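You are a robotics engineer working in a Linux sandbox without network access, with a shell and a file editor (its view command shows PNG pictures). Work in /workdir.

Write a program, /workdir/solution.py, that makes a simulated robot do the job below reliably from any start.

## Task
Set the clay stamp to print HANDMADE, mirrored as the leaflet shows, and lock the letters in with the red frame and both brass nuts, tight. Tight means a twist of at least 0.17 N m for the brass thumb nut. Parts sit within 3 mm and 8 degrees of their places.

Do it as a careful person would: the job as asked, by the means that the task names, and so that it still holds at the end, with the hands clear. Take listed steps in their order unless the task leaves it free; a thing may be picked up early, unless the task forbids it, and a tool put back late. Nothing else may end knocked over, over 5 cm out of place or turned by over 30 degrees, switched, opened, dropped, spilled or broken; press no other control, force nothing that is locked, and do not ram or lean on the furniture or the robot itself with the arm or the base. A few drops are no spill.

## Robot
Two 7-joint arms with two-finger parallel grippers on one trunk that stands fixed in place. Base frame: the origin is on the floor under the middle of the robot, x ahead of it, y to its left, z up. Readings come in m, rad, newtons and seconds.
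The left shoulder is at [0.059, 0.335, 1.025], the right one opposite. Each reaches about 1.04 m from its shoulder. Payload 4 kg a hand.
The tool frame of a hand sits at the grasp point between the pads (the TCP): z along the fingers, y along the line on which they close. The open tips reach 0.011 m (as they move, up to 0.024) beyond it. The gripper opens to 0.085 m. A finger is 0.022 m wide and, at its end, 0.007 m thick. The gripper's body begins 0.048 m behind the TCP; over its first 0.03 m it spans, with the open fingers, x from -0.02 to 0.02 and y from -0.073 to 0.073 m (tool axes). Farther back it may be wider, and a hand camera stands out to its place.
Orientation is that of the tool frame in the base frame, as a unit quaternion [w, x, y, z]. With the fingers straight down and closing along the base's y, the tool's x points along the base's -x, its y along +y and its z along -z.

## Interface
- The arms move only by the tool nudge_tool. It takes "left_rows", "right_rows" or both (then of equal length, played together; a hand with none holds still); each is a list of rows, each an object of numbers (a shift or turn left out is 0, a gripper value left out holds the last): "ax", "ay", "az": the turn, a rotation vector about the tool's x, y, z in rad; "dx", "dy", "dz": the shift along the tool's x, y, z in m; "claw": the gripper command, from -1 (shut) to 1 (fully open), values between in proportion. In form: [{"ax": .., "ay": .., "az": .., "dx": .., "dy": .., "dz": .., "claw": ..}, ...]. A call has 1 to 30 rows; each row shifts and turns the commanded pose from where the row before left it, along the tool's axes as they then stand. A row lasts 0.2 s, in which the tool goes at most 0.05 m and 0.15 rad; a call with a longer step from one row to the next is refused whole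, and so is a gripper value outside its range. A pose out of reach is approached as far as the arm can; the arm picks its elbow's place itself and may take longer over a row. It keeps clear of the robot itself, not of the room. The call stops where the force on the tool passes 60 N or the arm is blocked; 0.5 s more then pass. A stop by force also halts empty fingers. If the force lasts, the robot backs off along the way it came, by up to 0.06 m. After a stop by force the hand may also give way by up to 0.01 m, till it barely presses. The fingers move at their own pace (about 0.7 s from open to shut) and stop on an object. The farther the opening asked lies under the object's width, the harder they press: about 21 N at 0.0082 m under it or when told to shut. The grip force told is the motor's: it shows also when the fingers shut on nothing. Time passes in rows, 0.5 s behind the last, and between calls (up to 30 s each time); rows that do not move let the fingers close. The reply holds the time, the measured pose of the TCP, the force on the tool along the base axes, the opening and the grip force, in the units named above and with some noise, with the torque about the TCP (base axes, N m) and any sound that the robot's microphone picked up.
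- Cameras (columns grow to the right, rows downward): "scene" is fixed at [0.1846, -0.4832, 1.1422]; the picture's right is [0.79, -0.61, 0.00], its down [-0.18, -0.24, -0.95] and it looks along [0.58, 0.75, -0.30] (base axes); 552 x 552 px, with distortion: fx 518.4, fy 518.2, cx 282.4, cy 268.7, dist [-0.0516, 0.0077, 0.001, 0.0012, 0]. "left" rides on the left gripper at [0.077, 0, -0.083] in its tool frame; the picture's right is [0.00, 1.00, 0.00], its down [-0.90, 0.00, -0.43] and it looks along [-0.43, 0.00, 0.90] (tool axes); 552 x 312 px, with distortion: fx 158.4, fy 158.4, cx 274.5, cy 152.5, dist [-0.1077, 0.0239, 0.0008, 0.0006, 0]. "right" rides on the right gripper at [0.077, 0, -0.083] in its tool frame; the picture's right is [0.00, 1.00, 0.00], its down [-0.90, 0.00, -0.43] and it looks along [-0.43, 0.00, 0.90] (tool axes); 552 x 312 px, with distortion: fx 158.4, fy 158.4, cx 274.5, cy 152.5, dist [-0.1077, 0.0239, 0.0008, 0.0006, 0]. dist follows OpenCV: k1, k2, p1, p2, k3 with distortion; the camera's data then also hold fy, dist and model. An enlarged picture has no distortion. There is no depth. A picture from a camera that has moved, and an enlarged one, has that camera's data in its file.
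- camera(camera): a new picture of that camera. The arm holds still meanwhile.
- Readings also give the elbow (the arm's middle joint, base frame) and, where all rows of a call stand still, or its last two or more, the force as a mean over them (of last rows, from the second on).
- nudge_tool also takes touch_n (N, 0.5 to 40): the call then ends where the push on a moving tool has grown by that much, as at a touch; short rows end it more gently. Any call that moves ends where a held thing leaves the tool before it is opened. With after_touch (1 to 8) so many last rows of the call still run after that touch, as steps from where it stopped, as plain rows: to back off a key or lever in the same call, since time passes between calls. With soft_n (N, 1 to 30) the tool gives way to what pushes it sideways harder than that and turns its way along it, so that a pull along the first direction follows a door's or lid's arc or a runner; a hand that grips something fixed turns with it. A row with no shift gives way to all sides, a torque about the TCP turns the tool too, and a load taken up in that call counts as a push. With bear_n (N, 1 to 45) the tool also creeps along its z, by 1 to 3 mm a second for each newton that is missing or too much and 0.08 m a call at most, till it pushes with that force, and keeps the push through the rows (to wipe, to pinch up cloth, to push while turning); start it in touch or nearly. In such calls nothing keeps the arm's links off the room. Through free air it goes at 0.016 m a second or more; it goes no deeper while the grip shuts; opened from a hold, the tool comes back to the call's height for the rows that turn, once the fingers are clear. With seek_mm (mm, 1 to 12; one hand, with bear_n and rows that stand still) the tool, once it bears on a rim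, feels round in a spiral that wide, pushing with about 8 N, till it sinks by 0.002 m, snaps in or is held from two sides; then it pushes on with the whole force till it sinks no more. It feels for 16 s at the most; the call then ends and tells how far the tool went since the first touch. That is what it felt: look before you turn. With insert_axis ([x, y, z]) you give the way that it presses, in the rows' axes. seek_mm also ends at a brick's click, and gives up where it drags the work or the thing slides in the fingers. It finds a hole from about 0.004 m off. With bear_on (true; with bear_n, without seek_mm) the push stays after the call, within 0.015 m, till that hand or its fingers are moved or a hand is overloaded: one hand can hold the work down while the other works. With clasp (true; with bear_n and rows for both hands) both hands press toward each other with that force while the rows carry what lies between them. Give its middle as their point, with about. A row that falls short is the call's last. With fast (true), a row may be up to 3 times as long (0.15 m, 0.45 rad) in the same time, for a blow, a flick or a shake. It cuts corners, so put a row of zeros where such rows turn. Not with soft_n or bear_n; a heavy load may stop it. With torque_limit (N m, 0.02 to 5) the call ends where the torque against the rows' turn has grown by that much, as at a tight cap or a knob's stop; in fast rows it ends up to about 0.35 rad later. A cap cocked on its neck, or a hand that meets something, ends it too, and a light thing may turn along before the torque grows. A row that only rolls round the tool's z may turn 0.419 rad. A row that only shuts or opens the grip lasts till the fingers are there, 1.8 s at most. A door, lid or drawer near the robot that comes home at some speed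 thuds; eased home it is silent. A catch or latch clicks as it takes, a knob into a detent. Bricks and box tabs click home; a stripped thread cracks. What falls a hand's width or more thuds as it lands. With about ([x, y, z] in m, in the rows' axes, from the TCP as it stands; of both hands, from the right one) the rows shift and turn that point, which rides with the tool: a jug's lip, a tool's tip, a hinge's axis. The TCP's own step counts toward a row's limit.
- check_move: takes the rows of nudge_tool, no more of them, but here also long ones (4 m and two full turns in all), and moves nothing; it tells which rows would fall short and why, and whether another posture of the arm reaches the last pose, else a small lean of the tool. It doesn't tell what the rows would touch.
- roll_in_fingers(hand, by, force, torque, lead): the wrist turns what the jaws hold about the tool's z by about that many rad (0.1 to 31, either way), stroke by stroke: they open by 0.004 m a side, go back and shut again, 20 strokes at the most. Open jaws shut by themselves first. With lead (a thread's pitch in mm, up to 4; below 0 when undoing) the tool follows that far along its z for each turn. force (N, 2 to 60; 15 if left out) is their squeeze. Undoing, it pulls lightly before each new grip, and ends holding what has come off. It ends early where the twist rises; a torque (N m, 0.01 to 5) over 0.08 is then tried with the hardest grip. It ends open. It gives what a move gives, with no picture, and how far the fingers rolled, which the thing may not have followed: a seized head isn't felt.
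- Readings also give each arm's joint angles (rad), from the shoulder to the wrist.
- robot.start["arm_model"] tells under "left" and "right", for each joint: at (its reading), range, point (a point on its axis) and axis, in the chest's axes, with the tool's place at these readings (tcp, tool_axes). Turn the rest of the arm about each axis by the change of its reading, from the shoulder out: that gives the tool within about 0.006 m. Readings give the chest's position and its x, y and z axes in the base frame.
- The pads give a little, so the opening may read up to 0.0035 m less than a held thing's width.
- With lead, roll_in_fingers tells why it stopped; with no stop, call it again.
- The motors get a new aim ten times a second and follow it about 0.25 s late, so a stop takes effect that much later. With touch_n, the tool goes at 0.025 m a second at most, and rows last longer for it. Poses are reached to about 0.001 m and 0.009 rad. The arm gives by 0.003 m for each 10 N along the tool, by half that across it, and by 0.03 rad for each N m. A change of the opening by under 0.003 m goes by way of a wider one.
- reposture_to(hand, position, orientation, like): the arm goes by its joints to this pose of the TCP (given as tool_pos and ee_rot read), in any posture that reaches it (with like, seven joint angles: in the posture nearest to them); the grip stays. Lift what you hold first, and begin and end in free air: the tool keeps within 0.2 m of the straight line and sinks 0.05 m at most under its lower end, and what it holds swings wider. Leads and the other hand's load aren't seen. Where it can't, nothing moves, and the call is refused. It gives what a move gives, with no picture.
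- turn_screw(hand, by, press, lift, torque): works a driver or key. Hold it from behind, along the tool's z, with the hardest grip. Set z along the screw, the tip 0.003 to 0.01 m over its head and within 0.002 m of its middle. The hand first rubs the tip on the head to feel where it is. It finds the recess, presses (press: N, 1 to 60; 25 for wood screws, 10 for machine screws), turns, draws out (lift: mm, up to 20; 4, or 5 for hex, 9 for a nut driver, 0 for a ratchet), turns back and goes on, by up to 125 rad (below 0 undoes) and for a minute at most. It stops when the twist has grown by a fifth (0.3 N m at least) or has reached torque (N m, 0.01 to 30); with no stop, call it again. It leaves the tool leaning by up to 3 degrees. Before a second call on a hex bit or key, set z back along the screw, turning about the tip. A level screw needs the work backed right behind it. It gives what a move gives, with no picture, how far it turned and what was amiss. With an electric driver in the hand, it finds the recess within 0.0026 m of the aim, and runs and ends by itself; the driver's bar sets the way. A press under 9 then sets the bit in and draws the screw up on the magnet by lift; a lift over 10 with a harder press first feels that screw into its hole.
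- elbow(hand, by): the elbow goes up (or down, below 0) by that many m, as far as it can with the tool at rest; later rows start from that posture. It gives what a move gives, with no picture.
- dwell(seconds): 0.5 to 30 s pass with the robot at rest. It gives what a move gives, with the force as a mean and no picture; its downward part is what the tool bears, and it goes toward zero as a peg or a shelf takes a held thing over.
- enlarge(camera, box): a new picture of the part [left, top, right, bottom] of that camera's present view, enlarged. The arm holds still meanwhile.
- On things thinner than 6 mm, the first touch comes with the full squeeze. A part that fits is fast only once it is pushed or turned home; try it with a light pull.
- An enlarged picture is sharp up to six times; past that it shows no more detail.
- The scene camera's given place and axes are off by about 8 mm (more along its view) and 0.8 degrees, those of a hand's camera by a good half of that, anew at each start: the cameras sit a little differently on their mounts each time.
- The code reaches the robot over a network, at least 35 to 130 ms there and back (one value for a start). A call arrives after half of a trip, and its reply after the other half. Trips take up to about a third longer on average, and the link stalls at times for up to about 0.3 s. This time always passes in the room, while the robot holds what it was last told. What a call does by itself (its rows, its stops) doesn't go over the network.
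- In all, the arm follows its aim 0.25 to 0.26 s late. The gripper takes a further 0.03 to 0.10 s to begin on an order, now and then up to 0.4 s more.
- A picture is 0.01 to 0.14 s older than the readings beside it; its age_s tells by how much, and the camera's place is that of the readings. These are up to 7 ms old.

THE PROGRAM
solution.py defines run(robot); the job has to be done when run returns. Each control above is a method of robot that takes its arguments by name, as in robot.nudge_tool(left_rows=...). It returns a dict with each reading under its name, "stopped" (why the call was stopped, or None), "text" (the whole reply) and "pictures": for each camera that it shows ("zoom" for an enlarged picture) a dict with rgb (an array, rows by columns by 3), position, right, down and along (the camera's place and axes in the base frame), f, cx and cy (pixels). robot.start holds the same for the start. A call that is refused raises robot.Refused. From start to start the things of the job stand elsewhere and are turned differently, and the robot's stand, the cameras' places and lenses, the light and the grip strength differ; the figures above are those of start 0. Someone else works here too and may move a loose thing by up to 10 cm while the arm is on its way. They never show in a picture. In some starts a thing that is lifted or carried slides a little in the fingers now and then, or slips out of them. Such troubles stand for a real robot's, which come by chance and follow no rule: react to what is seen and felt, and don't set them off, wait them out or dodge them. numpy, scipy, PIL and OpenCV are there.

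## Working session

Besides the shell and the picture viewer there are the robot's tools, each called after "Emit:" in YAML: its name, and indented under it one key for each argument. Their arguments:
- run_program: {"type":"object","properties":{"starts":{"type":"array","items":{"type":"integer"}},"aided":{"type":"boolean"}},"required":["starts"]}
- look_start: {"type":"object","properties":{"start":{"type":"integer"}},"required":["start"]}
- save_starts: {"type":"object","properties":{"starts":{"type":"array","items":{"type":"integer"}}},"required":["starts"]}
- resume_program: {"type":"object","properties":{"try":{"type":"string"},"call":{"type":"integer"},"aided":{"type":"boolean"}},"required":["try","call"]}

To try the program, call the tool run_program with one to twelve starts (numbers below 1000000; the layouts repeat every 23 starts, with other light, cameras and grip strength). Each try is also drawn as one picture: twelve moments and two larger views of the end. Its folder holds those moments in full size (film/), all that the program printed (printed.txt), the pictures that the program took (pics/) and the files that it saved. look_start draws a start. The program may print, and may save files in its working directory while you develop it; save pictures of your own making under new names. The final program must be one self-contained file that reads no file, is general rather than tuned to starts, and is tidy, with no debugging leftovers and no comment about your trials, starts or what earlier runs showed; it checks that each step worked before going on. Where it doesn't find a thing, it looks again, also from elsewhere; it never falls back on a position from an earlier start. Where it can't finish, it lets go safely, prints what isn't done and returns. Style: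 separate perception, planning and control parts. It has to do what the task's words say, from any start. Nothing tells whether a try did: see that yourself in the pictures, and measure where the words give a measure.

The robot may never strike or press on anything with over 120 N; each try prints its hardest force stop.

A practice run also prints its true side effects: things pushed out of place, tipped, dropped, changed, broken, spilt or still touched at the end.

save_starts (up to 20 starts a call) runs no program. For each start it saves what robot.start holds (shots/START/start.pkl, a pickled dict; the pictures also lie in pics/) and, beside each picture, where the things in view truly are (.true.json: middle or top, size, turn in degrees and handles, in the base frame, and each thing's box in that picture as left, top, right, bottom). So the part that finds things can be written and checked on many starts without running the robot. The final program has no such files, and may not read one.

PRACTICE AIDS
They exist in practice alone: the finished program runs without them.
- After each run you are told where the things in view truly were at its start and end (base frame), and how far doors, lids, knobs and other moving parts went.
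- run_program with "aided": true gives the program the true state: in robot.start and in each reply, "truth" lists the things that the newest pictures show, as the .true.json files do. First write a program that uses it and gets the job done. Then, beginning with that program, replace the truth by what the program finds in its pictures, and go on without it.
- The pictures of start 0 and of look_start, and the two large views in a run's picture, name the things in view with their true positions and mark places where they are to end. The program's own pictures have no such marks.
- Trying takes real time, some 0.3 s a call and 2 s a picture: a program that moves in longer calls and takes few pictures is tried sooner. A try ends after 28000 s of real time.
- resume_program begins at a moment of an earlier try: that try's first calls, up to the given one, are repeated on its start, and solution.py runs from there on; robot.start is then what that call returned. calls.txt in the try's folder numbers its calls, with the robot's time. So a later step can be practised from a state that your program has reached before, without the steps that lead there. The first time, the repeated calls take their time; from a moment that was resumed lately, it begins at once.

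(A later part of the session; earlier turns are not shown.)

```bash
cd /workdir && cat src/a_head.py src/f_job.py
```

```text
"""Set the clay stamp to print HANDMADE and lock the letters in with the frame and both nuts.

The left arm does the work, guided by its hand camera. Lengths are in m, angles in rad and
poses are 4 x 4 matrices in the base frame.
"""
from collections import namedtuple
from functools import lru_cache
from itertools import chain, product

import cv2
import numpy as np
from scipy import ndimage
from scipy.optimize import least_squares
from scipy.spatial.transform import Rotation

MM = 0.001
DEG = np.pi / 180
UP = np.array([0.0, 0.0, 1.0])

WORD = "HANDMADE"

# The parts. Each has its origin in the middle of its underside.
# A block's y runs to the top of its letter; the x of holder, frame and tray is their long side.
TABLE_HEIGHT = 0.74
BLOCK_WIDTH, BODY_DEPTH, FOOT_DEPTH = 16 * MM, 20 * MM, 28 * MM
BLOCK_HEIGHT, FOOT_HEIGHT, GLYPH_RELIEF = 30.5 * MM, 5 * MM, 2.4 * MM
GLYPH_SIZE, STROKE_RADIUS = np.array([10.47, 14.0]) * MM, 1.4 * MM
HOLDER_SIZE = np.array([256, 46, 13]) * MM
POCKET_SIZE, POCKET_PITCH = np.array([17.4, 29.4, 5]) * MM, 19 * MM
STUD_OFFSET, STUD_RADIUS, STUD_TOP = 112 * MM, 3 * MM, 29.5 * MM
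FRAME_SIZE, WINDOW_SIZE = np.array([256, 42, 5]) * MM, np.array([152.4, 21.8]) * MM
FRAME_HOLE_RADIUS, REST_HEIGHT = 3.85 * MM, 14 * MM
NUT_RADIUS, NUT_HEIGHT, THREAD_PITCH = 12.5 * MM, 12 * MM, 1 * MM
COLLAR_RADIUS, COLLAR_HEIGHT = 7.7 * MM, 4 * MM
NUT_LEAD_IN, TIGHT, AMPLE_TWIST = 4.5 * MM, 0.17, 0.24
TRAY_SIZE, TRAY_FLOOR, RIM_WIDTH = np.array([290, 145, 11]) * MM, 4.7 * MM, 6 * MM

# Centre lines of the letters' strokes in a unit square, as they print.
FONT = {
    "H": [[(0, 0), (0, 1)], [(1, 0), (1, 1)], [(0, .5), (1, .5)]],
    "A": [[(0, 0), (.5, 1), (1, 0)], [(.16, .3), (.84, .3)]],
    "N": [[(0, 0), (0, 1), (1, 0), (1, 1)]],
    "D": [[(0, 0), (0, 1), (.6, 1), (1, .75), (1, .25), (.6, 0), (0, 0)]],
    "M": [[(0, 0), (0, 1), (.5, .35), (1, 1), (1, 0)]],
    "E": [[(1, 1), (0, 1), (0, 0), (1, 0)], [(0, .5), (.8, .5)]],
    "K": [[(0, 0), (0, 1)], [(0, .4), (1, 1)], [(.3, .58), (1, 0)]],
    "T": [[(0, 1), (1, 1)], [(.5, 1), (.5, 0)]],
}
SAME_UPSIDE_DOWN = "HN"

# The robot. The "tip" is the point between the ends of the nearly shut fingers.
TIP_BEYOND_TCP = 24 * MM
WRIST_BEHIND_TIP = 333.5 * MM
SHOULDER_ON_CHEST = np.array([0.059, 0.335, 0.0])
WRIST_REACH = 0.727
AZIMUTH_RANGE = (-172 * DEG, 135 * DEG)
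ELBOW_LIMIT, ELBOW_SWING, WRIST_LIMIT = 0.44, 0.12, 0.38
FINGER_HALF_WIDTH = 11 * MM
# Sections through a finger and its links: distance behind the tip, thickness, half width.
FINGER_SECTIONS = np.array([(0, 7.5, 11), (4, 7.5, 11), (8, 8, 11), (14, 12, 11), (20, 14, 11),
                            (27, 14, 11), (34, 26, 14), (42, 32, 19), (52, 42, 20), (72, 58, 20)]) * MM
FULL_OPENING = 85 * MM
CAMERA_TILT = 25.5 * DEG
HOME_PLACE, HOME_JOINTS = (0.40, 0.28, 1.05), (0.14, 0.08, 0.0, 1.68, 0.0, 1.38, 1.43)
PARKING_PLACE = (0.28, -0.20, 1.15)
TRAVEL_HEIGHT = 66 * MM

# Views for calibrating the camera: place along the tray, azimuth and lean in degrees, distance.
CALIBRATION_VIEWS = [(-0.07, 0, 25.5, 0.165), (0.07, 0, 25.5, 0.165), (-0.04, 70, 10, 0.16), (0.0, 0, 45, 0.18),
                     (0.03, -30, 0, 0.15), (0.04, -75, 40, 0.18), (0.06, -90, 25.5, 0.155), (-0.06, -90, 25.5, 0.155),
                     (0.0, -165, 0, 0.15), (0.0, -90, 25.5, 0.26)]


class Trouble(Exception):
    """A step did not work out."""


# ---------------------------------------------------------------- geometry

def turn(x=0.0, y=0.0, z=0.0):
    return Rotation.from_rotvec([x, y, z]).as_matrix()


def rotation_vector(matrix):
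    return Rotation.from_matrix(matrix).as_rotvec()


def pose(position=(0, 0, 0), rotation=np.eye(3)):
    result = np.eye(4)
    result[:3, :3], result[:3, 3] = rotation, position
    return result


def level_pose(position, yaw):
    return pose(position, turn(z=yaw))


def raised(p, height):
    return pose(height * UP) @ p


def at_height(p, height):
    return raised(p, height - p[2, 3])


def small_motion(twist):
    return pose(twist[:3], turn(*twist[3:]))


def place_of(p):
    return p[:3, 3].copy()


def yaw_of(p):
    return np.arctan2(p[1, 0], p[0, 0])


def tilt_of(p):
    return np.arccos(np.clip(p[2, 2], -1, 1))


def apply(p, points):
    return np.asarray(points) @ p[:3, :3].T + p[:3, 3]


def inverse(p):
    return np.linalg.inv(p)


def unit(vectors):
    return vectors / np.linalg.norm(vectors, axis=-1, keepdims=True)


def wrap(angle, period=2 * np.pi):
    return (angle + period / 2) % period - period / 2


def flat_distance(a, b):
    return float(np.hypot(a[0] - b[0], a[1] - b[1]))


def alike(a, b, distance, angle):
    between = inverse(a) @ b
    return np.linalg.norm(place_of(between)) < distance and np.linalg.norm(rotation_vector(between[:3, :3])) < angle


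class Posture(namedtuple("Posture", "azimuth lean roll", defaults=(0.0, 0.0))):
    """How the hand is held: the camera's side points to the azimuth, the fingers lean toward
    that side about the closing line, and roll tips the closing line out of the level."""

    def rotation(self):
        return turn(z=self.azimuth) @ turn(x=self.roll) @ turn(y=-self.lean) @ np.diag([1.0, -1.0, -1.0])

    @staticmethod
    def of(tip, near=sum(AZIMUTH_RANGE) / 2):
        azimuth = near + wrap(np.arctan2(tip[1, 1], tip[0, 1]) + np.pi / 2 - near)
        ahead, aside, up = turn(z=-azimuth) @ tip[:3, 2]
        return Posture(azimuth, np.arctan2(ahead, np.hypot(aside, up)), np.arctan2(aside, -up))

    def at(self, position):
        return pose(position, self.rotation())


# ---------------------------------------------------------------- control: the job

def travel(hand, goal, safe_height, **options):
    """Goes to a pose without sweeping low over the table."""
    if flat_distance(hand.position, place_of(goal)) > 5 * MM:
        if hand.position[2] < safe_height - 3 * MM:
            hand.fly(at_height(hand.tip, safe_height), step=0.015)
        if goal[2, 3] < safe_height - 3 * MM:
            hand.fly(at_height(goal, safe_height), **options)
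    hand.fly(goal, **options)


STOP_AT_TROUBLE = False  # DEV
Load = namedtuple("Load", "model freedom hold width origin")


class Job:
    ATTEMPTS, CARRY_STEP, NUT_PLAY = 7, 0.02, 5.5 * MM

    def __init__(self, robot):
        self.robot = robot
        self.hand = Hand(robot, "left")
        self.camera = Camera(robot, self.hand)
        self.scene = Scene()
        self.planner = Planner(self.scene, self.hand.shoulder)
        self.lookout = Lookout(self.hand, self.camera, self.scene, self.planner)
        self.load, self.mishap = None, False

    @property
    def safe_height(self):
        return self.scene.table + TRAVEL_HEIGHT

    def prepare(self, again):
        if not again:
            Hand(self.robot, "right").move(Posture(-np.pi).at(PARKING_PLACE))
            self.hand.go_home()
        self.lookout.survey()
        print("mount", (1e3 * np.r_[place_of(self.camera.mount_error), rotation_vector(self.camera.mount_error[:3, :3])]).round(1), "table", round(self.scene.table, 4), "".join(b.letter for b in self.scene.blocks))  # DEV

    # -- picking up and putting down

    def grip(self, grasp):
        hand = self.hand
        rolled = abs(Posture.of(grasp.tip).roll) > 3 * DEG
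        before = grasp.tip @ pose([0, 0, -0.012]) if rolled else raised(grasp.tip, 0.012)
        travel(hand, at_height(before, self.safe_height), self.safe_height, opening=grasp.opening)
        if hand.move(before, step=5 * MM, touch_n=4) or hand.move(grasp.tip, step=4 * MM, touch_n=4):
            self.scene.failed_tips.append(grasp.tip)
            raise Trouble("the fingers met something on the way down")
        hand.settle(grasp.tip, 0.8 * MM, 0.7 * MM, tries=6)
        if abs(hand.shut() - grasp.width) > 3 * MM:
            self.scene.failed_tips.append(grasp.tip)
            hand.open(grasp.opening)
            raise Trouble("the fingers did not close on the part")

    def pick(self, grasp, model, target, freedom=UNTURNED):
        """Grips the thing at the target pose and measures how it sits in the fingers."""
        hand = self.hand
        self.grip(grasp)
        squared = wrap(Posture.of(hand.tip).azimuth - yaw_of(target), np.pi / 2)
        guess = inverse(hand.tip) @ target @ level_pose([0, 0, 0], squared)
        guess[1, 3] = (inverse(grasp.tip) @ target)[1, 3]
        self.load = Load(model, freedom, guess, hand.opening, target)
        self.check_hold(4 * MM)

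    def check_grip(self):
        if abs(self.hand.opening - self.load.width) > 3 * MM:
            raise Trouble("the part has slipped out")

    def check_hold(self, tolerance):
        """Makes sure that the load still sits about where it was gripped, and notes just where."""
        self.check_grip()
        load = self.load
        fit = self.lookout.measure_held(load.model, load.hold, load.freedom)
        print("  slide", (1e3 * place_of(inverse(load.hold) @ fit.pose)).round(2), round(1e3 * yaw_of(inverse(load.hold) @ fit.pose), 1), round(fit.agreement, 2), self.hand.opening)  # DEV
        if fit.agreement < 0.35 or np.linalg.norm(place_of(fit.pose) - place_of(load.hold)) > tolerance:
            raise Trouble("the part has slid in the fingers")
        if load.freedom is UNTURNED:
            fit.pose[1, 3] = load.hold[1, 3]
        self.load = load._replace(hold=fit.pose)

    def tip_for(self, goal):
        return goal @ inverse(self.load.hold)

    def release(self, play=3.5 * MM):
        hand = self.hand
        hand.open(self.load.width + 2 * play)
        self.load = None
        hand.rise_to(self.safe_height)

    def carry(self, goal, **options):
        travel(self.hand, goal, self.safe_height, step=self.CARRY_STEP, **options)
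        self.check_grip()

    def stand_down(self, goal, play=6 * MM):
        tip = self.tip_for(goal)
        self.carry(at_height(tip, self.safe_height))
        self.hand.lower(tip[2, 3] - 8 * MM, step=3 * MM)
        self.release(play)

    def hover(self, tip):
        """Goes over a pose with the fingers nearly upright, as the wrist cannot swing round at a strong lean."""
        self.hand.rise_to(self.safe_height)
        for p in (self.hand.tip, tip):
            upright = Posture(Posture.of(p).azimuth, 10 * DEG).at(place_of(p))
            self.hand.fly(at_height(upright, self.safe_height), step=self.CARRY_STEP)

    def tip_up(self, solid, fallen):
        """Takes a fallen part to a free spot on the tray, turning it toward upright, or else
        takes away the block that is in the way. Returns where the part now lies."""
        plan = self.planner.tipping(solid, fallen)
        if plan is None:
            self.make_room(apply(fallen, solid.middle))
            return apply(fallen, solid.middle)
        grasp, part, goal = plan
        print("  tip_up", np.degrees(Posture.of(grasp.tip)).round(), grasp.opening, np.degrees(Posture.of(goal @ inverse(part) @ grasp.tip)).round(), place_of(goal), round(tilt_of(goal) / DEG))  # DEV
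        self.hover(grasp.tip)
        self.grip(grasp)
        self.load = Load(None, None, inverse(grasp.tip) @ part, self.hand.opening, part)
        self.hover(self.tip_for(goal))
        self.stand_down(goal, (grasp.opening - grasp.width) / 2)
        self.hover(self.hand.tip)
        return apply(goal, solid.middle)

    def make_room(self, place):
        blocks = sorted(self.scene.blocks, key=lambda block: flat_distance(place_of(block.pose), place))
        if not blocks or flat_distance(place_of(blocks[0].pose), place) > 0.06:
            raise Trouble("there is no way to grip the fallen part")
        if seen := self.lookout.inspect_block(blocks[0]):
            self.set_aside(self.lookout.readable(seen))

    def touch_down(self, rest):
        """Rests the load for a moment at a pose, to feel how far it has slid down in the fingers."""
        hand, tip = self.hand, self.tip_for(rest)
        self.carry(at_height(tip, self.safe_height))
        if hand.move(raised(tip, 10 * MM), step=5 * MM, touch_n=4):
            raise Trouble("the part met something on the way down")
        touched = hand.lower(tip[2, 3] - 5 * MM, step=1.5 * MM)
        self.check_grip()
        if not touched:
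            return False
        print("  touch", round(1e3 * (hand.position[2] - tip[2, 3]), 1))  # DEV
        self.load = self.load._replace(hold=inverse(hand.tip) @ at_height(hand.tip @ self.load.hold, rest[2, 3]))
        return True

    def insert(self, mouth, depth, beside):
        """Sinks the load from the mouth of its seat by the depth; tells whether it went in."""
        hand = self.hand
        if not self.touch_down(mouth @ pose(beside)):
            return False
        hand.shift(6 * MM * UP, step=3 * MM)
        self.check_hold(3 * MM)
        level = self.tip_for(mouth)
        hand.move(raised(level, 6 * MM), step=5 * MM)
        hand.settle(raised(level, 6 * MM), 0.45 * MM, MM, tries=5)
        seated = hand.feel_in(level[2, 3] - depth, 2 * MM)
        self.check_grip()
        return seated

    # -- the letters

    def move_block(self, block, goal):
        grasp = self.planner.grasp_to_move(block.pose, goal)
        if not grasp:
            raise Trouble(f"there is no way to grip the letter {block.letter}")
        self.pick(grasp, glyph_model(block.letter), block.pose)
        self.scene.forget_block(block)
        self.stand_down(goal)
        self.scene.note_block(Block(block.letter, goal))

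    def set_aside(self, block):
        """Stands a block on a free spot of the tray, turned as it will be needed."""
        self.move_block(block, self.planner.free_spots(place_of(block.pose))[0])

    def stand_up_blocks(self):
        near = (place_of(self.scene.tray) + place_of(self.scene.holder)) / 2
        for _ in range(6):
            fallen = self.lookout.find_fallen_block(near)
            if fallen is None:
                return
            near = self.tip_up(block_solid(), fallen)
            self.lookout.survey_tray()

    def clear_holder(self):
        """Takes stray blocks off the holder."""
        for block in self.scene.strays():
            if seen := self.lookout.inspect_block(block):
                self.set_aside(self.lookout.readable(seen))

    def fetch_block(self, index):
        """Picks up the block for a pocket, first standing it elsewhere if it cannot be gripped as needed."""
        letter = WORD[index]
        for _ in range(3):
            block = self.lookout.find_block(letter)
            if grasp := self.planner.grasp_for_pocket(block.pose, index):
                self.pick(grasp, glyph_model(letter), block.pose)
                return self.scene.forget_block(block)
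            self.set_aside(block)
        raise Trouble(f"there is no way to grip the letter {letter}")

    def look_at_pocket(self, index):
        hand, scene, lookout = self.hand, self.scene, self.lookout
        for _ in range(3):
            rim = raised(scene.pocket(index), POCKET_SIZE[2])
            tip = at_height(self.tip_for(rim), self.safe_height)
            eye = place_of(tip @ self.camera.mount)
            over = place_of(rim) + self.planner.step_back(Posture.of(tip), eye[2] - rim[2, 3])
            self.carry(pose([*(over - eye)[:2], 0]) @ tip, rest=2)
            view = self.camera.snap(place_of(rim), 0.034)
            if lookout.measure_pocket(view, index, [block_box(hand.tip @ self.load.hold)]):
                return
            scene.holder, = lookout.search("holder", place_of(scene.holder), lookout.sight_holder)
        raise Trouble("the pocket could not be made out")

    def insert_block(self, index):
        for _ in range(3):
            self.look_at_pocket(index)
            if self.insert(raised(self.scene.pocket(index), POCKET_SIZE[2]), POCKET_SIZE[2], [-POCKET_PITCH / 2, 0, 0]):
                return self.release()
        raise Trouble("the block would not go into its pocket")

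    def set_letter(self, index, again):
        if again:
            self.lookout.survey_blocks()
        if not (again and self.lookout.letter_sits(index)):
            self.stand_up_blocks()
            self.clear_holder()
            self.fetch_block(index)
            self.insert_block(index)
            if not self.lookout.letter_sits(index):
                raise Trouble("the block does not sit in its pocket")
        self.scene.forget_block(Block(WORD[index], self.scene.pocket(index)))
        self.scene.filled = index + 1

    # -- the frame

    def fetch_frame(self):
        """Picks up the frame, first bringing it nearer if it cannot be gripped level where it is."""
        scene, lookout, planner = self.scene, self.lookout, self.planner
        for _ in range(3):
            frame = lookout.find_frame()
            if lies_level(frame, FRAME_SIZE, frame[2, 3], 1.5 * MM):
                frame = level_pose(place_of(frame), yaw_of(frame))
            grasp, way = planner.frame_grasp(frame)
            if grasp:
                lookout.find_row()
                print("  grasp", np.degrees(Posture.of(grasp.tip)).round(1))  # DEV
                return self.pick(grasp, frame_model(), way, AT_ANY_HEIGHT)
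            lane = planner.free_lane()
            grasp, way = planner.rail_grasp(frame, lane)
            if not grasp:
                break
            print("  rail", np.degrees(Posture.of(grasp.tip)).round(1), place_of(lane))  # DEV
            self.pick(grasp, frame_model(), way, AT_ANY_HEIGHT)
            self.stand_down(lane, 3.5 * MM)
            scene.frame = lane
        raise Trouble("there is no way to grip the frame")

    def lay_frame(self):
        hand, seat = self.hand, self.scene.frame_seat()
        letters_top = BLOCK_HEIGHT - POCKET_SIZE[2]
        self.carry(at_height(self.tip_for(seat), self.safe_height))
        if hand.move(raised(self.tip_for(seat), letters_top + 7 * MM), step=4 * MM, touch_n=3, rest=2):
            raise Trouble("the frame met something on the way down")
        self.check_hold(6 * MM)
        seated = self.tip_for(seat)
        hand.move(raised(seated, letters_top + MM), step=4 * MM)
        hand.settle(raised(seated, letters_top + MM), 0.3 * MM, MM, (0.01, 0.01, 0.002))
        print("  hover", self.off(seat))  # DEV
        if not hand.feel_in(seated[2, 3], 7 * MM):
            raise Trouble("the frame would not go over the letters")
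        self.release(5 * MM)

    def fit_frame(self, again):
        if not (again and self.lookout.frame_sits()):
            self.fetch_frame()
            self.lay_frame()
            if not self.lookout.frame_sits():
                raise Trouble("the frame does not lie on the holder")
        self.scene.frame_on = True

    # -- the nuts

    def fetch_nut(self, seat):
        """Picks up a loose nut, first setting it right on the tray if it has fallen badly."""
        near = place_of(seat)
        for _ in range(5):
            nut = self.lookout.find_nut(near)
            if tilt_of(nut) < DEG and (grasp := self.planner.nut_grasp(nut, seat)):
                return self.pick(grasp, nut_model(), level_pose(place_of(nut), Posture.of(grasp.tip).azimuth))
            near = self.tip_up(nut_solid(), nut)
            self.scene.nuts.append(pose(near))
        raise Trouble("the nut could not be set upright")

    def start_nut(self, side):
        """Sets a loose nut on a stud and gives it a first turn."""
        hand, scene = self.hand, self.scene
        self.fetch_nut(scene.nut_seat(side))
        posture = Posture(self.planner.bearing(place_of(scene.nut_seat(side))), Posture.of(hand.tip).lean)
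        for _ in range(3):
            self.lookout.find_stud(side, posture, self.load.hold)
            top = level_pose([*scene.nut_seat(side)[:2, 3], scene.table + STUD_TOP], posture.azimuth)
            if self.insert(top, NUT_LEAD_IN, [0, 7.5 * MM, 0]):
                hand.swing(place_of(hand.tip @ self.load.hold), -30 * DEG, THREAD_PITCH)
                return self.release(self.NUT_PLAY)
        raise Trouble("the nut would not go onto its stud")

    def grip_nut(self, nut, azimuth, lean):
        """Takes a new grip on a nut that is on its stud."""
        hand = self.hand
        hand.open(2 * (NUT_RADIUS + self.NUT_PLAY))
        hand.tuck_elbow()
        stopped = hand.move(self.planner.turning_tip(nut, azimuth, lean))
        if stopped or abs(hand.shut() - 2 * NUT_RADIUS) > 3 * MM:
            raise Trouble("the fingers missed the nut")

    def edge_on(self, axis):
        """Turns the gripped nut in small steps, for a short stroke or until the twist is ample.
        Returns the greatest twist that it bore, as a mean over three steps."""
        twists = [0.0, 0.0]
        while len(twists) < 20 and sum(twists[-3:]) < 3 * AMPLE_TWIST:
            self.hand.swing(axis, -3 * DEG, THREAD_PITCH, 1.5 * DEG)
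            twists.append(self.hand.twist(axis))
        print("  twists", np.convolve(twists, np.ones(3) / 3).max().round(3), (100 * np.array(twists[2:])).round().astype(int), self.hand.value("grip_force"), round(1e3 * (self.hand.position[2] - axis[2]), 1), self.nut_truth(axis))  # DEV
        return np.convolve(twists, np.ones(3) / 3).max()

    def tighten(self, nut, strokes):
        """Tightens a nut that has resisted; tells whether it is tight, or else still runs freely.

        A weak grip slips before the twist is ample; each new grip then gains a little more."""
        borne = []
        for later in np.array([0, 20, 40, 10, 30, 50, 5, 25]) * DEG:
            self.grip_nut(nut, strokes.start - later, strokes.lean)
            borne.append(self.edge_on(place_of(nut)))
            if borne[-1] < TIGHT / 2:
                return False
            firm = sum(twist > TIGHT for twist in borne)
            if borne[-1] >= AMPLE_TWIST or (firm >= 4 and max(borne) > TIGHT + 0.02):
                print(f"the nut bears a twist of {max(borne):.2f} N m")
                return True
        raise Trouble("the fingers slip before the nut is felt to be tight")

    def screw_down(self, nut, seat):
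        """Turns a nut stroke by stroke until it is tight."""
        hand, strokes = self.hand, self.planner.strokes(seat)
        print("  strokes", np.degrees(strokes).round())  # DEV
        tip = self.planner.turning_tip(nut, strokes.start, strokes.lean)
        travel(hand, at_height(tip, self.safe_height), self.safe_height, opening=2 * (NUT_RADIUS + self.NUT_PLAY))
        if hand.move(tip, step=5 * MM, touch_n=4):
            raise Trouble("the fingers met something on the way down")
        sweep = strokes.start - strokes.end
        for _ in range(int(8 * 2 * np.pi / sweep) + 6):
            self.grip_nut(nut, strokes.start, strokes.lean)
            resisted = hand.swing(place_of(nut), -sweep, THREAD_PITCH, torque_limit=0.1)
            turned = strokes.start - Posture.of(hand.tip).azimuth
            nut = at_height(nut, max(nut[2, 3] - turned / (2 * np.pi) * THREAD_PITCH, seat[2, 3]))
            if resisted: print("  resisted", _, round(turned / DEG), round(1e3 * (nut[2, 3] - seat[2, 3]), 1))  # DEV
            if resisted and self.tighten(nut, strokes):
                hand.open(2 * (NUT_RADIUS + self.NUT_PLAY))
                return hand.rise_to(self.safe_height)
        raise Trouble("the nut does not get tight")

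    def nut_truth(self, axis):  # DEV
        if not self.robot.start.get("truth"): return ""  # DEV
        self.camera.snap(axis, 0.16)  # DEV
        t = _SHOTS[-1]['truth']; t = t if isinstance(t, list) else t.get('things')  # DEV
        n = min((x for x in t if 'nut' in x['name']), key=lambda t: flat_distance(t['centre'], axis))  # DEV
        h = [x for x in t if 'holder' in x['name']]  # DEV
        return n['yaw'] - h[0]['yaw'], h[0]['yaw'], np.round(n['centre'], 4)  # DEV

    def fit_nut(self, side, again):
        scene, lookout = self.scene, self.lookout
        nut = None
        if again:
            scene.nuts = []
            lookout.survey_tray()
            nut = lookout.nut_on_stud(side)
        if nut is None:
            self.start_nut(side)
            nut = lookout.nut_on_stud(side)
        if nut is None:
            raise Trouble("the nut is not on its stud")
        scene.nuts_on.add(side)
        self.screw_down(nut, scene.nut_seat(side))
        nut = lookout.nut_on_stud(side)
        if nut is None or nut[2, 3] - scene.nut_seat(side)[2, 3] > 1.5 * MM:
            raise Trouble("the nut is not down on the frame")

    def off(self, goal):  # DEV
        d = inverse(goal) @ self.hand.tip @ self.load.hold  # DEV
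        return (1e3 * np.r_[place_of(d), rotation_vector(d[:3, :3])]).round(1)  # DEV

    # -- the whole job

    def tidy_up(self, again):
        """Puts spare blocks that a fallen part has upset back as they stood."""
        if not self.mishap:
            return
        self.lookout.survey_tray()
        self.stand_up_blocks()
        for spare in self.scene.spares:
            block = self.lookout.find_block(spare.letter)
            if not alike(block.pose, spare.pose, 0.03, 20 * DEG):
                self.move_block(block, spare.pose)
                if self.lookout.inspect_block(spare) is None:
                    raise Trouble(f"the spare letter {spare.letter} is not back in its place")

    def let_go(self):
        """Gets the hand empty and clear, putting what it still holds back where it came from."""
        hand, load = self.hand, self.load
        if load and abs(hand.opening - load.width) < 3 * MM:
            hand.rise_to(self.safe_height)
            self.stand_down(load.origin, 3.5 * MM)
        self.load = None
        hand.open(hand.opening + 7 * MM)
        hand.rise_to(self.safe_height)

    def attempt(self, name, step, *arguments):
        self.scene.failed_tips = []
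        for earlier in range(self.ATTEMPTS):
            try:
                if earlier:
                    self.let_go()
                    self.hand.go_home()
                step(*arguments, again=earlier > 0)
                print(f"{name}: done at {self.hand.reading['time_s']:.0f} s")
                return True
            except Trouble as trouble:
                print(f"{name}: {trouble}")
                self.mishap |= self.load is not None
                if STOP_AT_TROUBLE: raise  # DEV
        return False

    def steps(self):
        letters = [(f"letter {index + 1} ({letter})", self.set_letter, index) for index, letter in enumerate(WORD)]
        nuts = [("left nut", self.fit_nut, -1), ("right nut", self.fit_nut, 1)]
        return [("survey", self.prepare), *letters, ("frame", self.fit_frame), *nuts, ("tidying", self.tidy_up)]

    def withdraw(self):
        try:
            self.let_go()
            self.hand.rise_to(self.safe_height + 0.12)
        except Trouble as trouble:
            print(f"withdrawing: {trouble}")


def run(robot):
    job = Job(robot)
    steps = job.steps()
    while steps and job.attempt(*steps[0]):
        steps.pop(0)
    job.withdraw()
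    print("Not done: " + ", ".join(step[0] for step in steps) if steps else "The stamp is set and locked.")
```

```bash
cd /workdir && cat src/c_planning.py
```

```text
# ---------------------------------------------------------------- planning

class Scene:
    """What is known of the things on the table."""

    def __init__(self):
        self.table = TABLE_HEIGHT
        self.tray = self.holder = self.frame = None
        self.blocks, self.spares, self.nuts, self.failed_tips = [], [], [], []
        self.block_count = len(WORD)
        self.filled, self.nuts_on = 0, set()
        self.frame_on = False

    def floor_at(self, point):
        framed = HOLDER_SIZE[2] + self.frame_on * FRAME_SIZE[2]
        for part, size, height in ((self.tray, TRAY_SIZE, TRAY_FLOOR), (self.holder, HOLDER_SIZE, framed)):
            if part is not None and (np.abs(apply(inverse(part), point)[:2]) < size[:2] / 2).all():
                return self.table + height
        return self.table

    def pocket(self, index):
        return self.holder @ pocket_pose(index)

    def set_blocks(self):
        return [self.pocket(index) for index in range(self.filled)]

    def lacks_blocks(self):
        """Whether fewer blocks are known to stand upright than were counted, or than the word needs."""
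        letters = [block.letter for block in self.blocks] + list(WORD[:self.filled])
        return len(letters) < self.block_count or any(letters.count(letter) < WORD.count(letter) for letter in WORD)

    def count_blocks(self):
        self.block_count = len(self.blocks) + self.filled

    def strays(self):
        """The loose blocks on the holder or close beside it."""
        near = HOLDER_SIZE[:2] / 2 + 0.02
        return [b for b in self.blocks if (np.abs(place_of(inverse(self.holder) @ b.pose)[:2]) < near).all()]

    def frame_seat(self):
        return self.holder @ pose([0, 0, HOLDER_SIZE[2]])

    def nut_seat(self, side):
        return self.frame @ pose([side * STUD_OFFSET, 0, FRAME_SIZE[2]])

    def note_block(self, block):
        self.forget_block(block)
        self.blocks.append(block)

    def forget_block(self, block):
        self.blocks = [b for b in self.blocks if flat_distance(place_of(b.pose), place_of(block.pose)) > 12 * MM]

    def obstacles(self, apart_from=None):
        """Things as (pose of the underside, size), leaving out the one at the given pose."""
        things = [(pose(), [4, 4, self.table])]
        for p in [block.pose for block in self.blocks] + self.set_blocks():
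            things += [(p, [BLOCK_WIDTH, BODY_DEPTH, BLOCK_HEIGHT]), (p, [BLOCK_WIDTH, FOOT_DEPTH, FOOT_HEIGHT])]
        things += [(nut, [2 * NUT_RADIUS, 2 * NUT_RADIUS, NUT_HEIGHT]) for nut in self.nuts]
        if self.frame is not None:
            things.append((self.frame, FRAME_SIZE))
        if self.holder is not None:
            things.append((self.holder, HOLDER_SIZE))
            things += [(self.holder @ pose([side * STUD_OFFSET, 0, 0]), [2 * STUD_RADIUS] * 2 + [STUD_TOP])
                       for side in (-1, 1)]
        if self.tray is not None:
            things.append((self.tray, [*TRAY_SIZE[:2], TRAY_FLOOR]))
            for across, side in product(np.eye(3)[:2], (-1, 1)):
                rim = self.tray @ pose(side * across * (TRAY_SIZE - RIM_WIDTH) / 2)
                things.append((rim, np.where(across, RIM_WIDTH, TRAY_SIZE)))
        if apart_from is not None:
            things = [(p, size) for p, size in things if flat_distance(place_of(p), place_of(apart_from)) > 4 * MM]
        return [(p, np.array(size)) for p, size in things]


@lru_cache(None)
def gripper_points(opening):
    """Points on the fingers, the gripper's body and its camera, in the tip's frame."""
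    points = [*slab_points(pose([0.075, 0, -0.093]), [0.05, 0.05], 0.008),
              *slab_points(pose([0, 0, -0.1]), [0.076, 0.09], 0.008)]
    for back, thickness, half_width in FINGER_SECTIONS:
        for out in np.linspace(0, thickness, int(thickness / (4 * MM)) + 2):
            for x in np.linspace(-half_width, half_width, 7):
                points += [(x, side * (opening / 2 + out), -back) for side in (-1, 1)]
    return np.array(points)


def clearance(points, obstacles):
    """How far the points, coming down from above, stay from the obstacles."""
    least = np.inf
    for p, size in obstacles:
        local = apply(inverse(p), points)
        outside = np.c_[np.abs(local[:, :2]) - size[:2] / 2, local[:, 2] - size[2]]
        least = min(least, (np.linalg.norm(np.maximum(outside, 0), axis=1) + np.minimum(outside.max(1), 0)).min())
    return least


def slab_points(p, size, spacing=5 * MM):
    x, y = (np.linspace(-s / 2, s / 2, int(s / spacing) + 2) for s in size[:2])
    return apply(p, np.stack(np.broadcast_arrays(x[None], y[:, None], 0.0), -1).reshape(-1, 3))


def lies_level(p, size, height, tolerance):
    return np.abs(slab_points(p, size)[:, 2] - height).max() < tolerance


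Grasp = namedtuple("Grasp", "tip opening width")
Strokes = namedtuple("Strokes", "lean start end")


class Planner:
    """Chooses grasps and postures that the arm reaches and that clear the things about."""

    LEANS = np.array([25.5, 20, 30, 15, 35, 10, 40, 5, 0]) * DEG
    LEAST_LEAN, MOST_LEAN = -35 * DEG, 55 * DEG

    def __init__(self, scene, shoulder):
        self.scene, self.shoulder = scene, shoulder

    def reaches(self, tip, rise=0.035):
        wrists = [apply(tip, [0, 0, -WRIST_BEHIND_TIP]) + height * UP for height in (0, rise)]
        within = all(np.linalg.norm(wrist - self.shoulder) < WRIST_REACH for wrist in wrists)
        return within and AZIMUTH_RANGE[0] <= Posture.of(tip).azimuth <= AZIMUTH_RANGE[1]

    def room(self, grasp, target):
        """How far the gripper stays from other things; a grasp like one that has failed has no room."""
        if any(alike(grasp.tip, tip, 8 * MM, 12 * DEG) for tip in self.scene.failed_tips):
            return 0.0
        return clearance(apply(grasp.tip, gripper_points(grasp.opening)), self.scene.obstacles(target))

    @staticmethod
    def block_grasp(block, quarter, lean, play):
        """Above the foot, and set back so that the pads miss the neighbour in the holder."""
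        width = BLOCK_WIDTH if quarter % 2 else BODY_DEPTH
        back = FINGER_HALF_WIDTH * np.cos(lean) - 8.7 * MM
        height = FOOT_HEIGHT + 3 * MM + FINGER_HALF_WIDTH * np.sin(lean)
        turned = block @ level_pose([0, 0, 0], quarter * np.pi / 2)
        return Grasp(turned @ Posture(0, lean).at([-back, 0, height]), width + 2 * play, width)

    def grasp_for_pocket(self, block, index):
        """A grasp with which the block can go straight into its pocket, if there is one."""
        goal = self.scene.pocket(index)
        for play in (6 * MM, 3 * MM):
            for lean in self.LEANS:
                grasp = self.block_grasp(block, 0, lean, play)
                if self.reaches(grasp.tip) and self.reaches(goal @ inverse(block) @ grasp.tip) \
                        and self.room(grasp, block) > 2 * MM:
                    return grasp
        return None

    def grasp_to_move(self, block, goal):
        """The roomiest grasp with which the block can be stood down at the goal."""
        choices = product((6 * MM, 3 * MM), np.array([10, 0, 20, 30, 40]) * DEG, range(4))
        grasps = [self.block_grasp(block, quarter, lean, play) for play, lean, quarter in choices]
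        grasps = [g for g in grasps if self.reaches(g.tip) and self.reaches(goal @ inverse(block) @ g.tip)]
        return max(grasps, key=lambda g: min(self.room(g, block), 3 * MM), default=None)

    def free_spots(self, near):
        """Places on the tray, turned like the holder; those with the most room all round come first."""
        spots = slab_points(self.scene.tray @ pose([0, 0, TRAY_FLOOR]), TRAY_SIZE - 0.06, 0.012)
        others = [place_of(p) for p in [b.pose for b in self.scene.blocks] + self.scene.nuts]
        room = [min([flat_distance(spot, other) for other in others] + [0.05]) for spot in spots]
        order = np.argsort(0.02 * np.linalg.norm(spots - near, axis=1) - room)
        return [level_pose(spot, yaw_of(self.scene.holder)) for spot in spots[order]]

    def manages(self, grasp, part):
        """Whether a grasp is in reach and has room. A strong lean is only possible across the arm,
        and the wrist must not swing so far to the left that the elbow meets the wall."""
        azimuth, lean, _ = Posture.of(grasp.tip)
        easy = -6 * DEG < lean < 36 * DEG or abs(np.sin(azimuth - self.bearing(place_of(grasp.tip)))) > 0.85
        inside = apply(grasp.tip, [0, 0, -WRIST_BEHIND_TIP])[1] < WRIST_LIMIT
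        return easy and inside and self.reaches(grasp.tip, rise=0.05) and self.room(grasp, part) > MM

    @staticmethod
    def tip_on(solid, part, grip, axes, final_lean):
        """The tip's pose in a part's frame with which the pads cover most of it and yet clear the
        floor, now and when it is put down at the final lean."""
        tips = place_of(grip.pose) + np.array(list(product(range(-12, 13), [0], range(-4, 11)))) @ axes.T * MM
        fingers = gripper_points(grip.width + 10 * MM)
        final = pose(rotation=Posture(0, final_lean).rotation() @ axes.T)
        clear = tips[:, 2] + (fingers[fingers[:, 2] > -0.028] @ axes[2]).min() > grip.above
        for p, gap in ((part, 1.3 * MM), (final, -0.5 * MM)):
            clear &= apply(p, tips)[:, 2] + (fingers @ axes.T @ p[2, :3]).min() > solid.lowest(p) + gap
        spine = (solid.spine - tips[:, None]) @ axes
        inside = np.minimum(FINGER_HALF_WIDTH - np.abs(spine[..., 0]), -spine[..., 2])
        cover = clear * np.clip(inside, 0, 4 * MM).mean(1)
        return pose(tips[cover.argmax()], axes) if cover.max() > 0.8 * MM else None

    def resting_place(self, solid, part, grasp, lean):
        """A pose on the tray in which a part can be put down with the hand at the lean.

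        Unless it comes to stand upright, it is laid so that it can be tipped further from there."""
        held = inverse(grasp.tip) @ part
        for spot in map(place_of, self.free_spots(place_of(part))[:120:3]):
            for azimuth in np.array([-90, 90, -65, -115, 65, 115, 0]) * DEG + self.bearing(spot):
                goal = pose(spot) @ solid.resting(Posture(azimuth, lean).rotation() @ held[:3, :3])
                tips = [raised(goal @ inverse(held), 2 * MM)]
                if goal[2, 2] < 0.5:
                    onward = np.arctan2(-goal[1, 2], -goal[0, 2]) if goal[2, 2] > -0.7 else azimuth
                    tips.append(Posture(onward, self.MOST_LEAN).at(spot + 0.011 * UP))
                if all(self.manages(grasp._replace(tip=tip), goal) for tip in tips):
                    return goal
        return None

    def squared(self, solid, part, grip, skew):
        """A part's pose as the pads will hold it: turned by the skew, level across the grip if it
        nearly is, and on the floor if it nearly is."""
        across, middle = (part @ grip.pose)[:3, 1], apply(part, solid.middle)
        levelling = np.cross(across, unit(across * [1, 1, 0])) if abs(across[2]) < 0.2 else np.zeros(3)
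        part = pose(middle, turn(z=skew) @ turn(*levelling)) @ pose(-middle) @ part
        sunk = self.scene.floor_at(middle) - solid.lowest(part)
        return raised(part, sunk if abs(sunk) < 3 * MM else 0)

    def tipping(self, solid, fallen):
        """A grasp on a fallen part, the part's pose in it, and the pose to put it down in: upright if
        one turn of the hand can do that, else on its side or upside down. None if there is no room."""
        options, leans = [], np.linspace(self.LEAST_LEAN, self.MOST_LEAN, 10)
        for grip, skew in product(solid.grips, (0, 20 * DEG, -20 * DEG)):
            part = self.squared(solid, fallen, grip, skew)
            ahead, across, up = (part @ grip.pose)[2, :3]
            tilt = np.arctan2(-ahead, up)
            for rest, lean in product(np.array([0, -90, 90, 180]) * DEG, leans):
                wanted = lean + wrap(tilt - rest)
                final = np.clip(wanted, self.LEAST_LEAN, self.MOST_LEAN)
                if abs(across) < 0.6 and abs(wanted - final) < 17 * DEG:
                    axes = grip.pose[:3, :3] @ Posture(0, lean + tilt).rotation()
                    still_off = tilt_of(Posture(0, wanted).rotation() @ axes.T) + abs(across) + abs(wanted - final)
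                    strain = max(abs(lean - 10 * DEG), abs(final - 10 * DEG))
                    plays = [5.5 * MM] if skew else [5 * MM, 2.5 * MM]
                    options.append((3 * still_off + strain + 30 * abs(skew), part, grip, axes, final, plays))
        for _, part, grip, axes, final, plays in sorted(options, key=lambda option: option[0]):
            tip = self.tip_on(solid, part, grip, axes, final)
            for play in plays if tip is not None else ():
                grasp = Grasp(part @ tip, grip.width + 2 * play, grip.width)
                if self.manages(grasp, part) and (goal := self.resting_place(solid, part, grasp, final)) is not None:
                    return grasp, part, goal
        return None

    def frame_grasp(self, frame):
        """A level grasp across the frame's middle with which it can go onto the holder, if there is one."""
        under = min(frame[2, 3] - self.scene.floor_at(place_of(frame)) - MM, 2.5 * MM)
        for lean in np.arange(0, 26, 2.5) * DEG:
            for way in (frame, frame @ level_pose([0, 0, 0], np.pi)):
                height = FINGER_HALF_WIDTH * np.sin(lean) - under
                grasp = Grasp(way @ Posture(0, lean).at([0, 0, height]), FRAME_SIZE[1] + 10 * MM, FRAME_SIZE[1])
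                placed = self.scene.frame_seat() @ inverse(way) @ grasp.tip
                if self.reaches(grasp.tip) and self.reaches(placed, rise=0.05) and self.room(grasp, frame) > 0.5 * MM:
                    return grasp, way
        return None, frame

    def rail_grasp(self, frame, goal):
        """The least tilted grasp on one of the frame's rails with which it can be laid at the goal."""
        rail, middle = (FRAME_SIZE[1] - WINDOW_SIZE[1]) / 2, (FRAME_SIZE[1] + WINDOW_SIZE[1]) / 4
        ways = (frame, frame @ level_pose([0, 0, 0], np.pi))
        leans, rolls = np.array([0, 20, 35]) * DEG, np.arange(0, 46, 1.5) * DEG
        for lean, along, roll, way, side, inward in product(leans, (0, 0.035, -0.035), rolls, ways, (1, -1), (1, -1)):
            place = [along, -side * middle, FRAME_SIZE[2] / 2 + FINGER_HALF_WIDTH * np.sin(lean)]
            tip = way @ Posture(0, lean, inward * side * roll).at(place) @ pose([0, 0, 3.5 * MM])
            lift = max(self.scene.table + 0.8 * MM - apply(tip, gripper_points(20 * MM))[:, 2].min(), 0)
            grasp = Grasp(raised(tip, lift), 20 * MM, rail * np.cos(roll) + FRAME_SIZE[2] * np.sin(roll))
            reached = self.reaches(grasp.tip) and self.reaches(goal @ inverse(way) @ grasp.tip)
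            if lift < 3.7 * MM and reached and self.room(grasp, frame) > 0.7 * MM:
                return grasp, way
        return None, frame

    def free_lane(self):
        """Where the frame can lie across the tray's rims, within easy reach."""
        tray = self.scene.tray
        taller = [(p, size) for p, size in self.scene.obstacles(self.scene.frame)
                  if p[2, 3] + size[2] > tray[2, 3] + TRAY_SIZE[2] + 0.5 * MM]
        lanes = [tray @ level_pose([along, -45 * MM, TRAY_SIZE[2]], np.pi / 2) for along in np.arange(-90, 91, 10) * MM]

        def merit(lane):
            ends = clearance(slab_points(lane, FRAME_SIZE), taller)
            middle = clearance(slab_points(lane, [0.04, 0.09]), taller)
            return min(ends, 0.01) + min(middle, 0.02) + 0.01 * lane[1, 3]

        return max(lanes, key=merit)

    @staticmethod
    def nut_tip(nut, azimuth, lean):
        """The tip's pose with the pads on the nut's rim, their lower corners just above its underside."""
        height = 1.5 * MM + FINGER_HALF_WIDTH * np.sin(lean)
        return level_pose(place_of(nut), azimuth) @ Posture(0, lean).at([7 * MM * np.sin(lean), 0, height])

    def turning_tip(self, nut, azimuth, lean):
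        """The same, but higher, so that no drag of the fingers on the frame is taken for the nut's twist."""
        return raised(self.nut_tip(nut, azimuth, lean), 2 * MM)

    def nut_grasp(self, nut, seat):
        """A grasp on a loose nut with which it can be set on its stud, if there is one."""
        away = self.bearing(place_of(nut))
        for lean in (25 * DEG, 35 * DEG, 45 * DEG):
            for aside in np.array([0, -20, 20, -40, 40, -60, 60, -90, 90]) * DEG:
                grasp = Grasp(self.nut_tip(nut, away + aside, lean), 2 * NUT_RADIUS + 14 * MM, 2 * NUT_RADIUS)
                placed = self.nut_tip(seat, self.bearing(place_of(seat)), lean)
                if self.reaches(grasp.tip) and self.reaches(placed) and self.room(grasp, nut) > 1.3 * MM:
                    return grasp
        return None

    def strokes(self, seat):
        """The least lean with which a nut can be given a good turn, and the azimuths between which."""
        away, steps = self.bearing(place_of(seat)), np.arange(5, 200, 5) * DEG
        for lean in np.arange(0, 46, 5) * DEG:
            def room(way):
                reached = [self.reaches(self.nut_tip(seat, away + way * step, lean), rise=0.012) for step in steps]
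                return steps[0] * (reached + [False]).index(False)
            if room(1) + room(-1) >= 105 * DEG:
                return Strokes(lean, away + room(1), away - room(-1))
        raise Trouble("the stud is out of reach")

    def bearing(self, point):
        return np.arctan2(*(point - self.shoulder)[1::-1])

    @staticmethod
    def step_back(posture, height):
        """Where the camera has to be, from straight above a place, to see it past a thing in the fingers."""
        return turn(z=posture.azimuth) @ [-height * np.tan(max(posture.lean - CAMERA_TILT, 0)), 0, 0]

    def viewpoint(self, point, height, camera, postures):
        """A tip pose that puts the camera straight above the point."""
        for posture in postures:
            tip = posture.at(point + height * UP - posture.rotation() @ place_of(camera))
            if self.reaches(tip, rise=0):
                return tip
        raise Trouble("the camera cannot get over the place")
```

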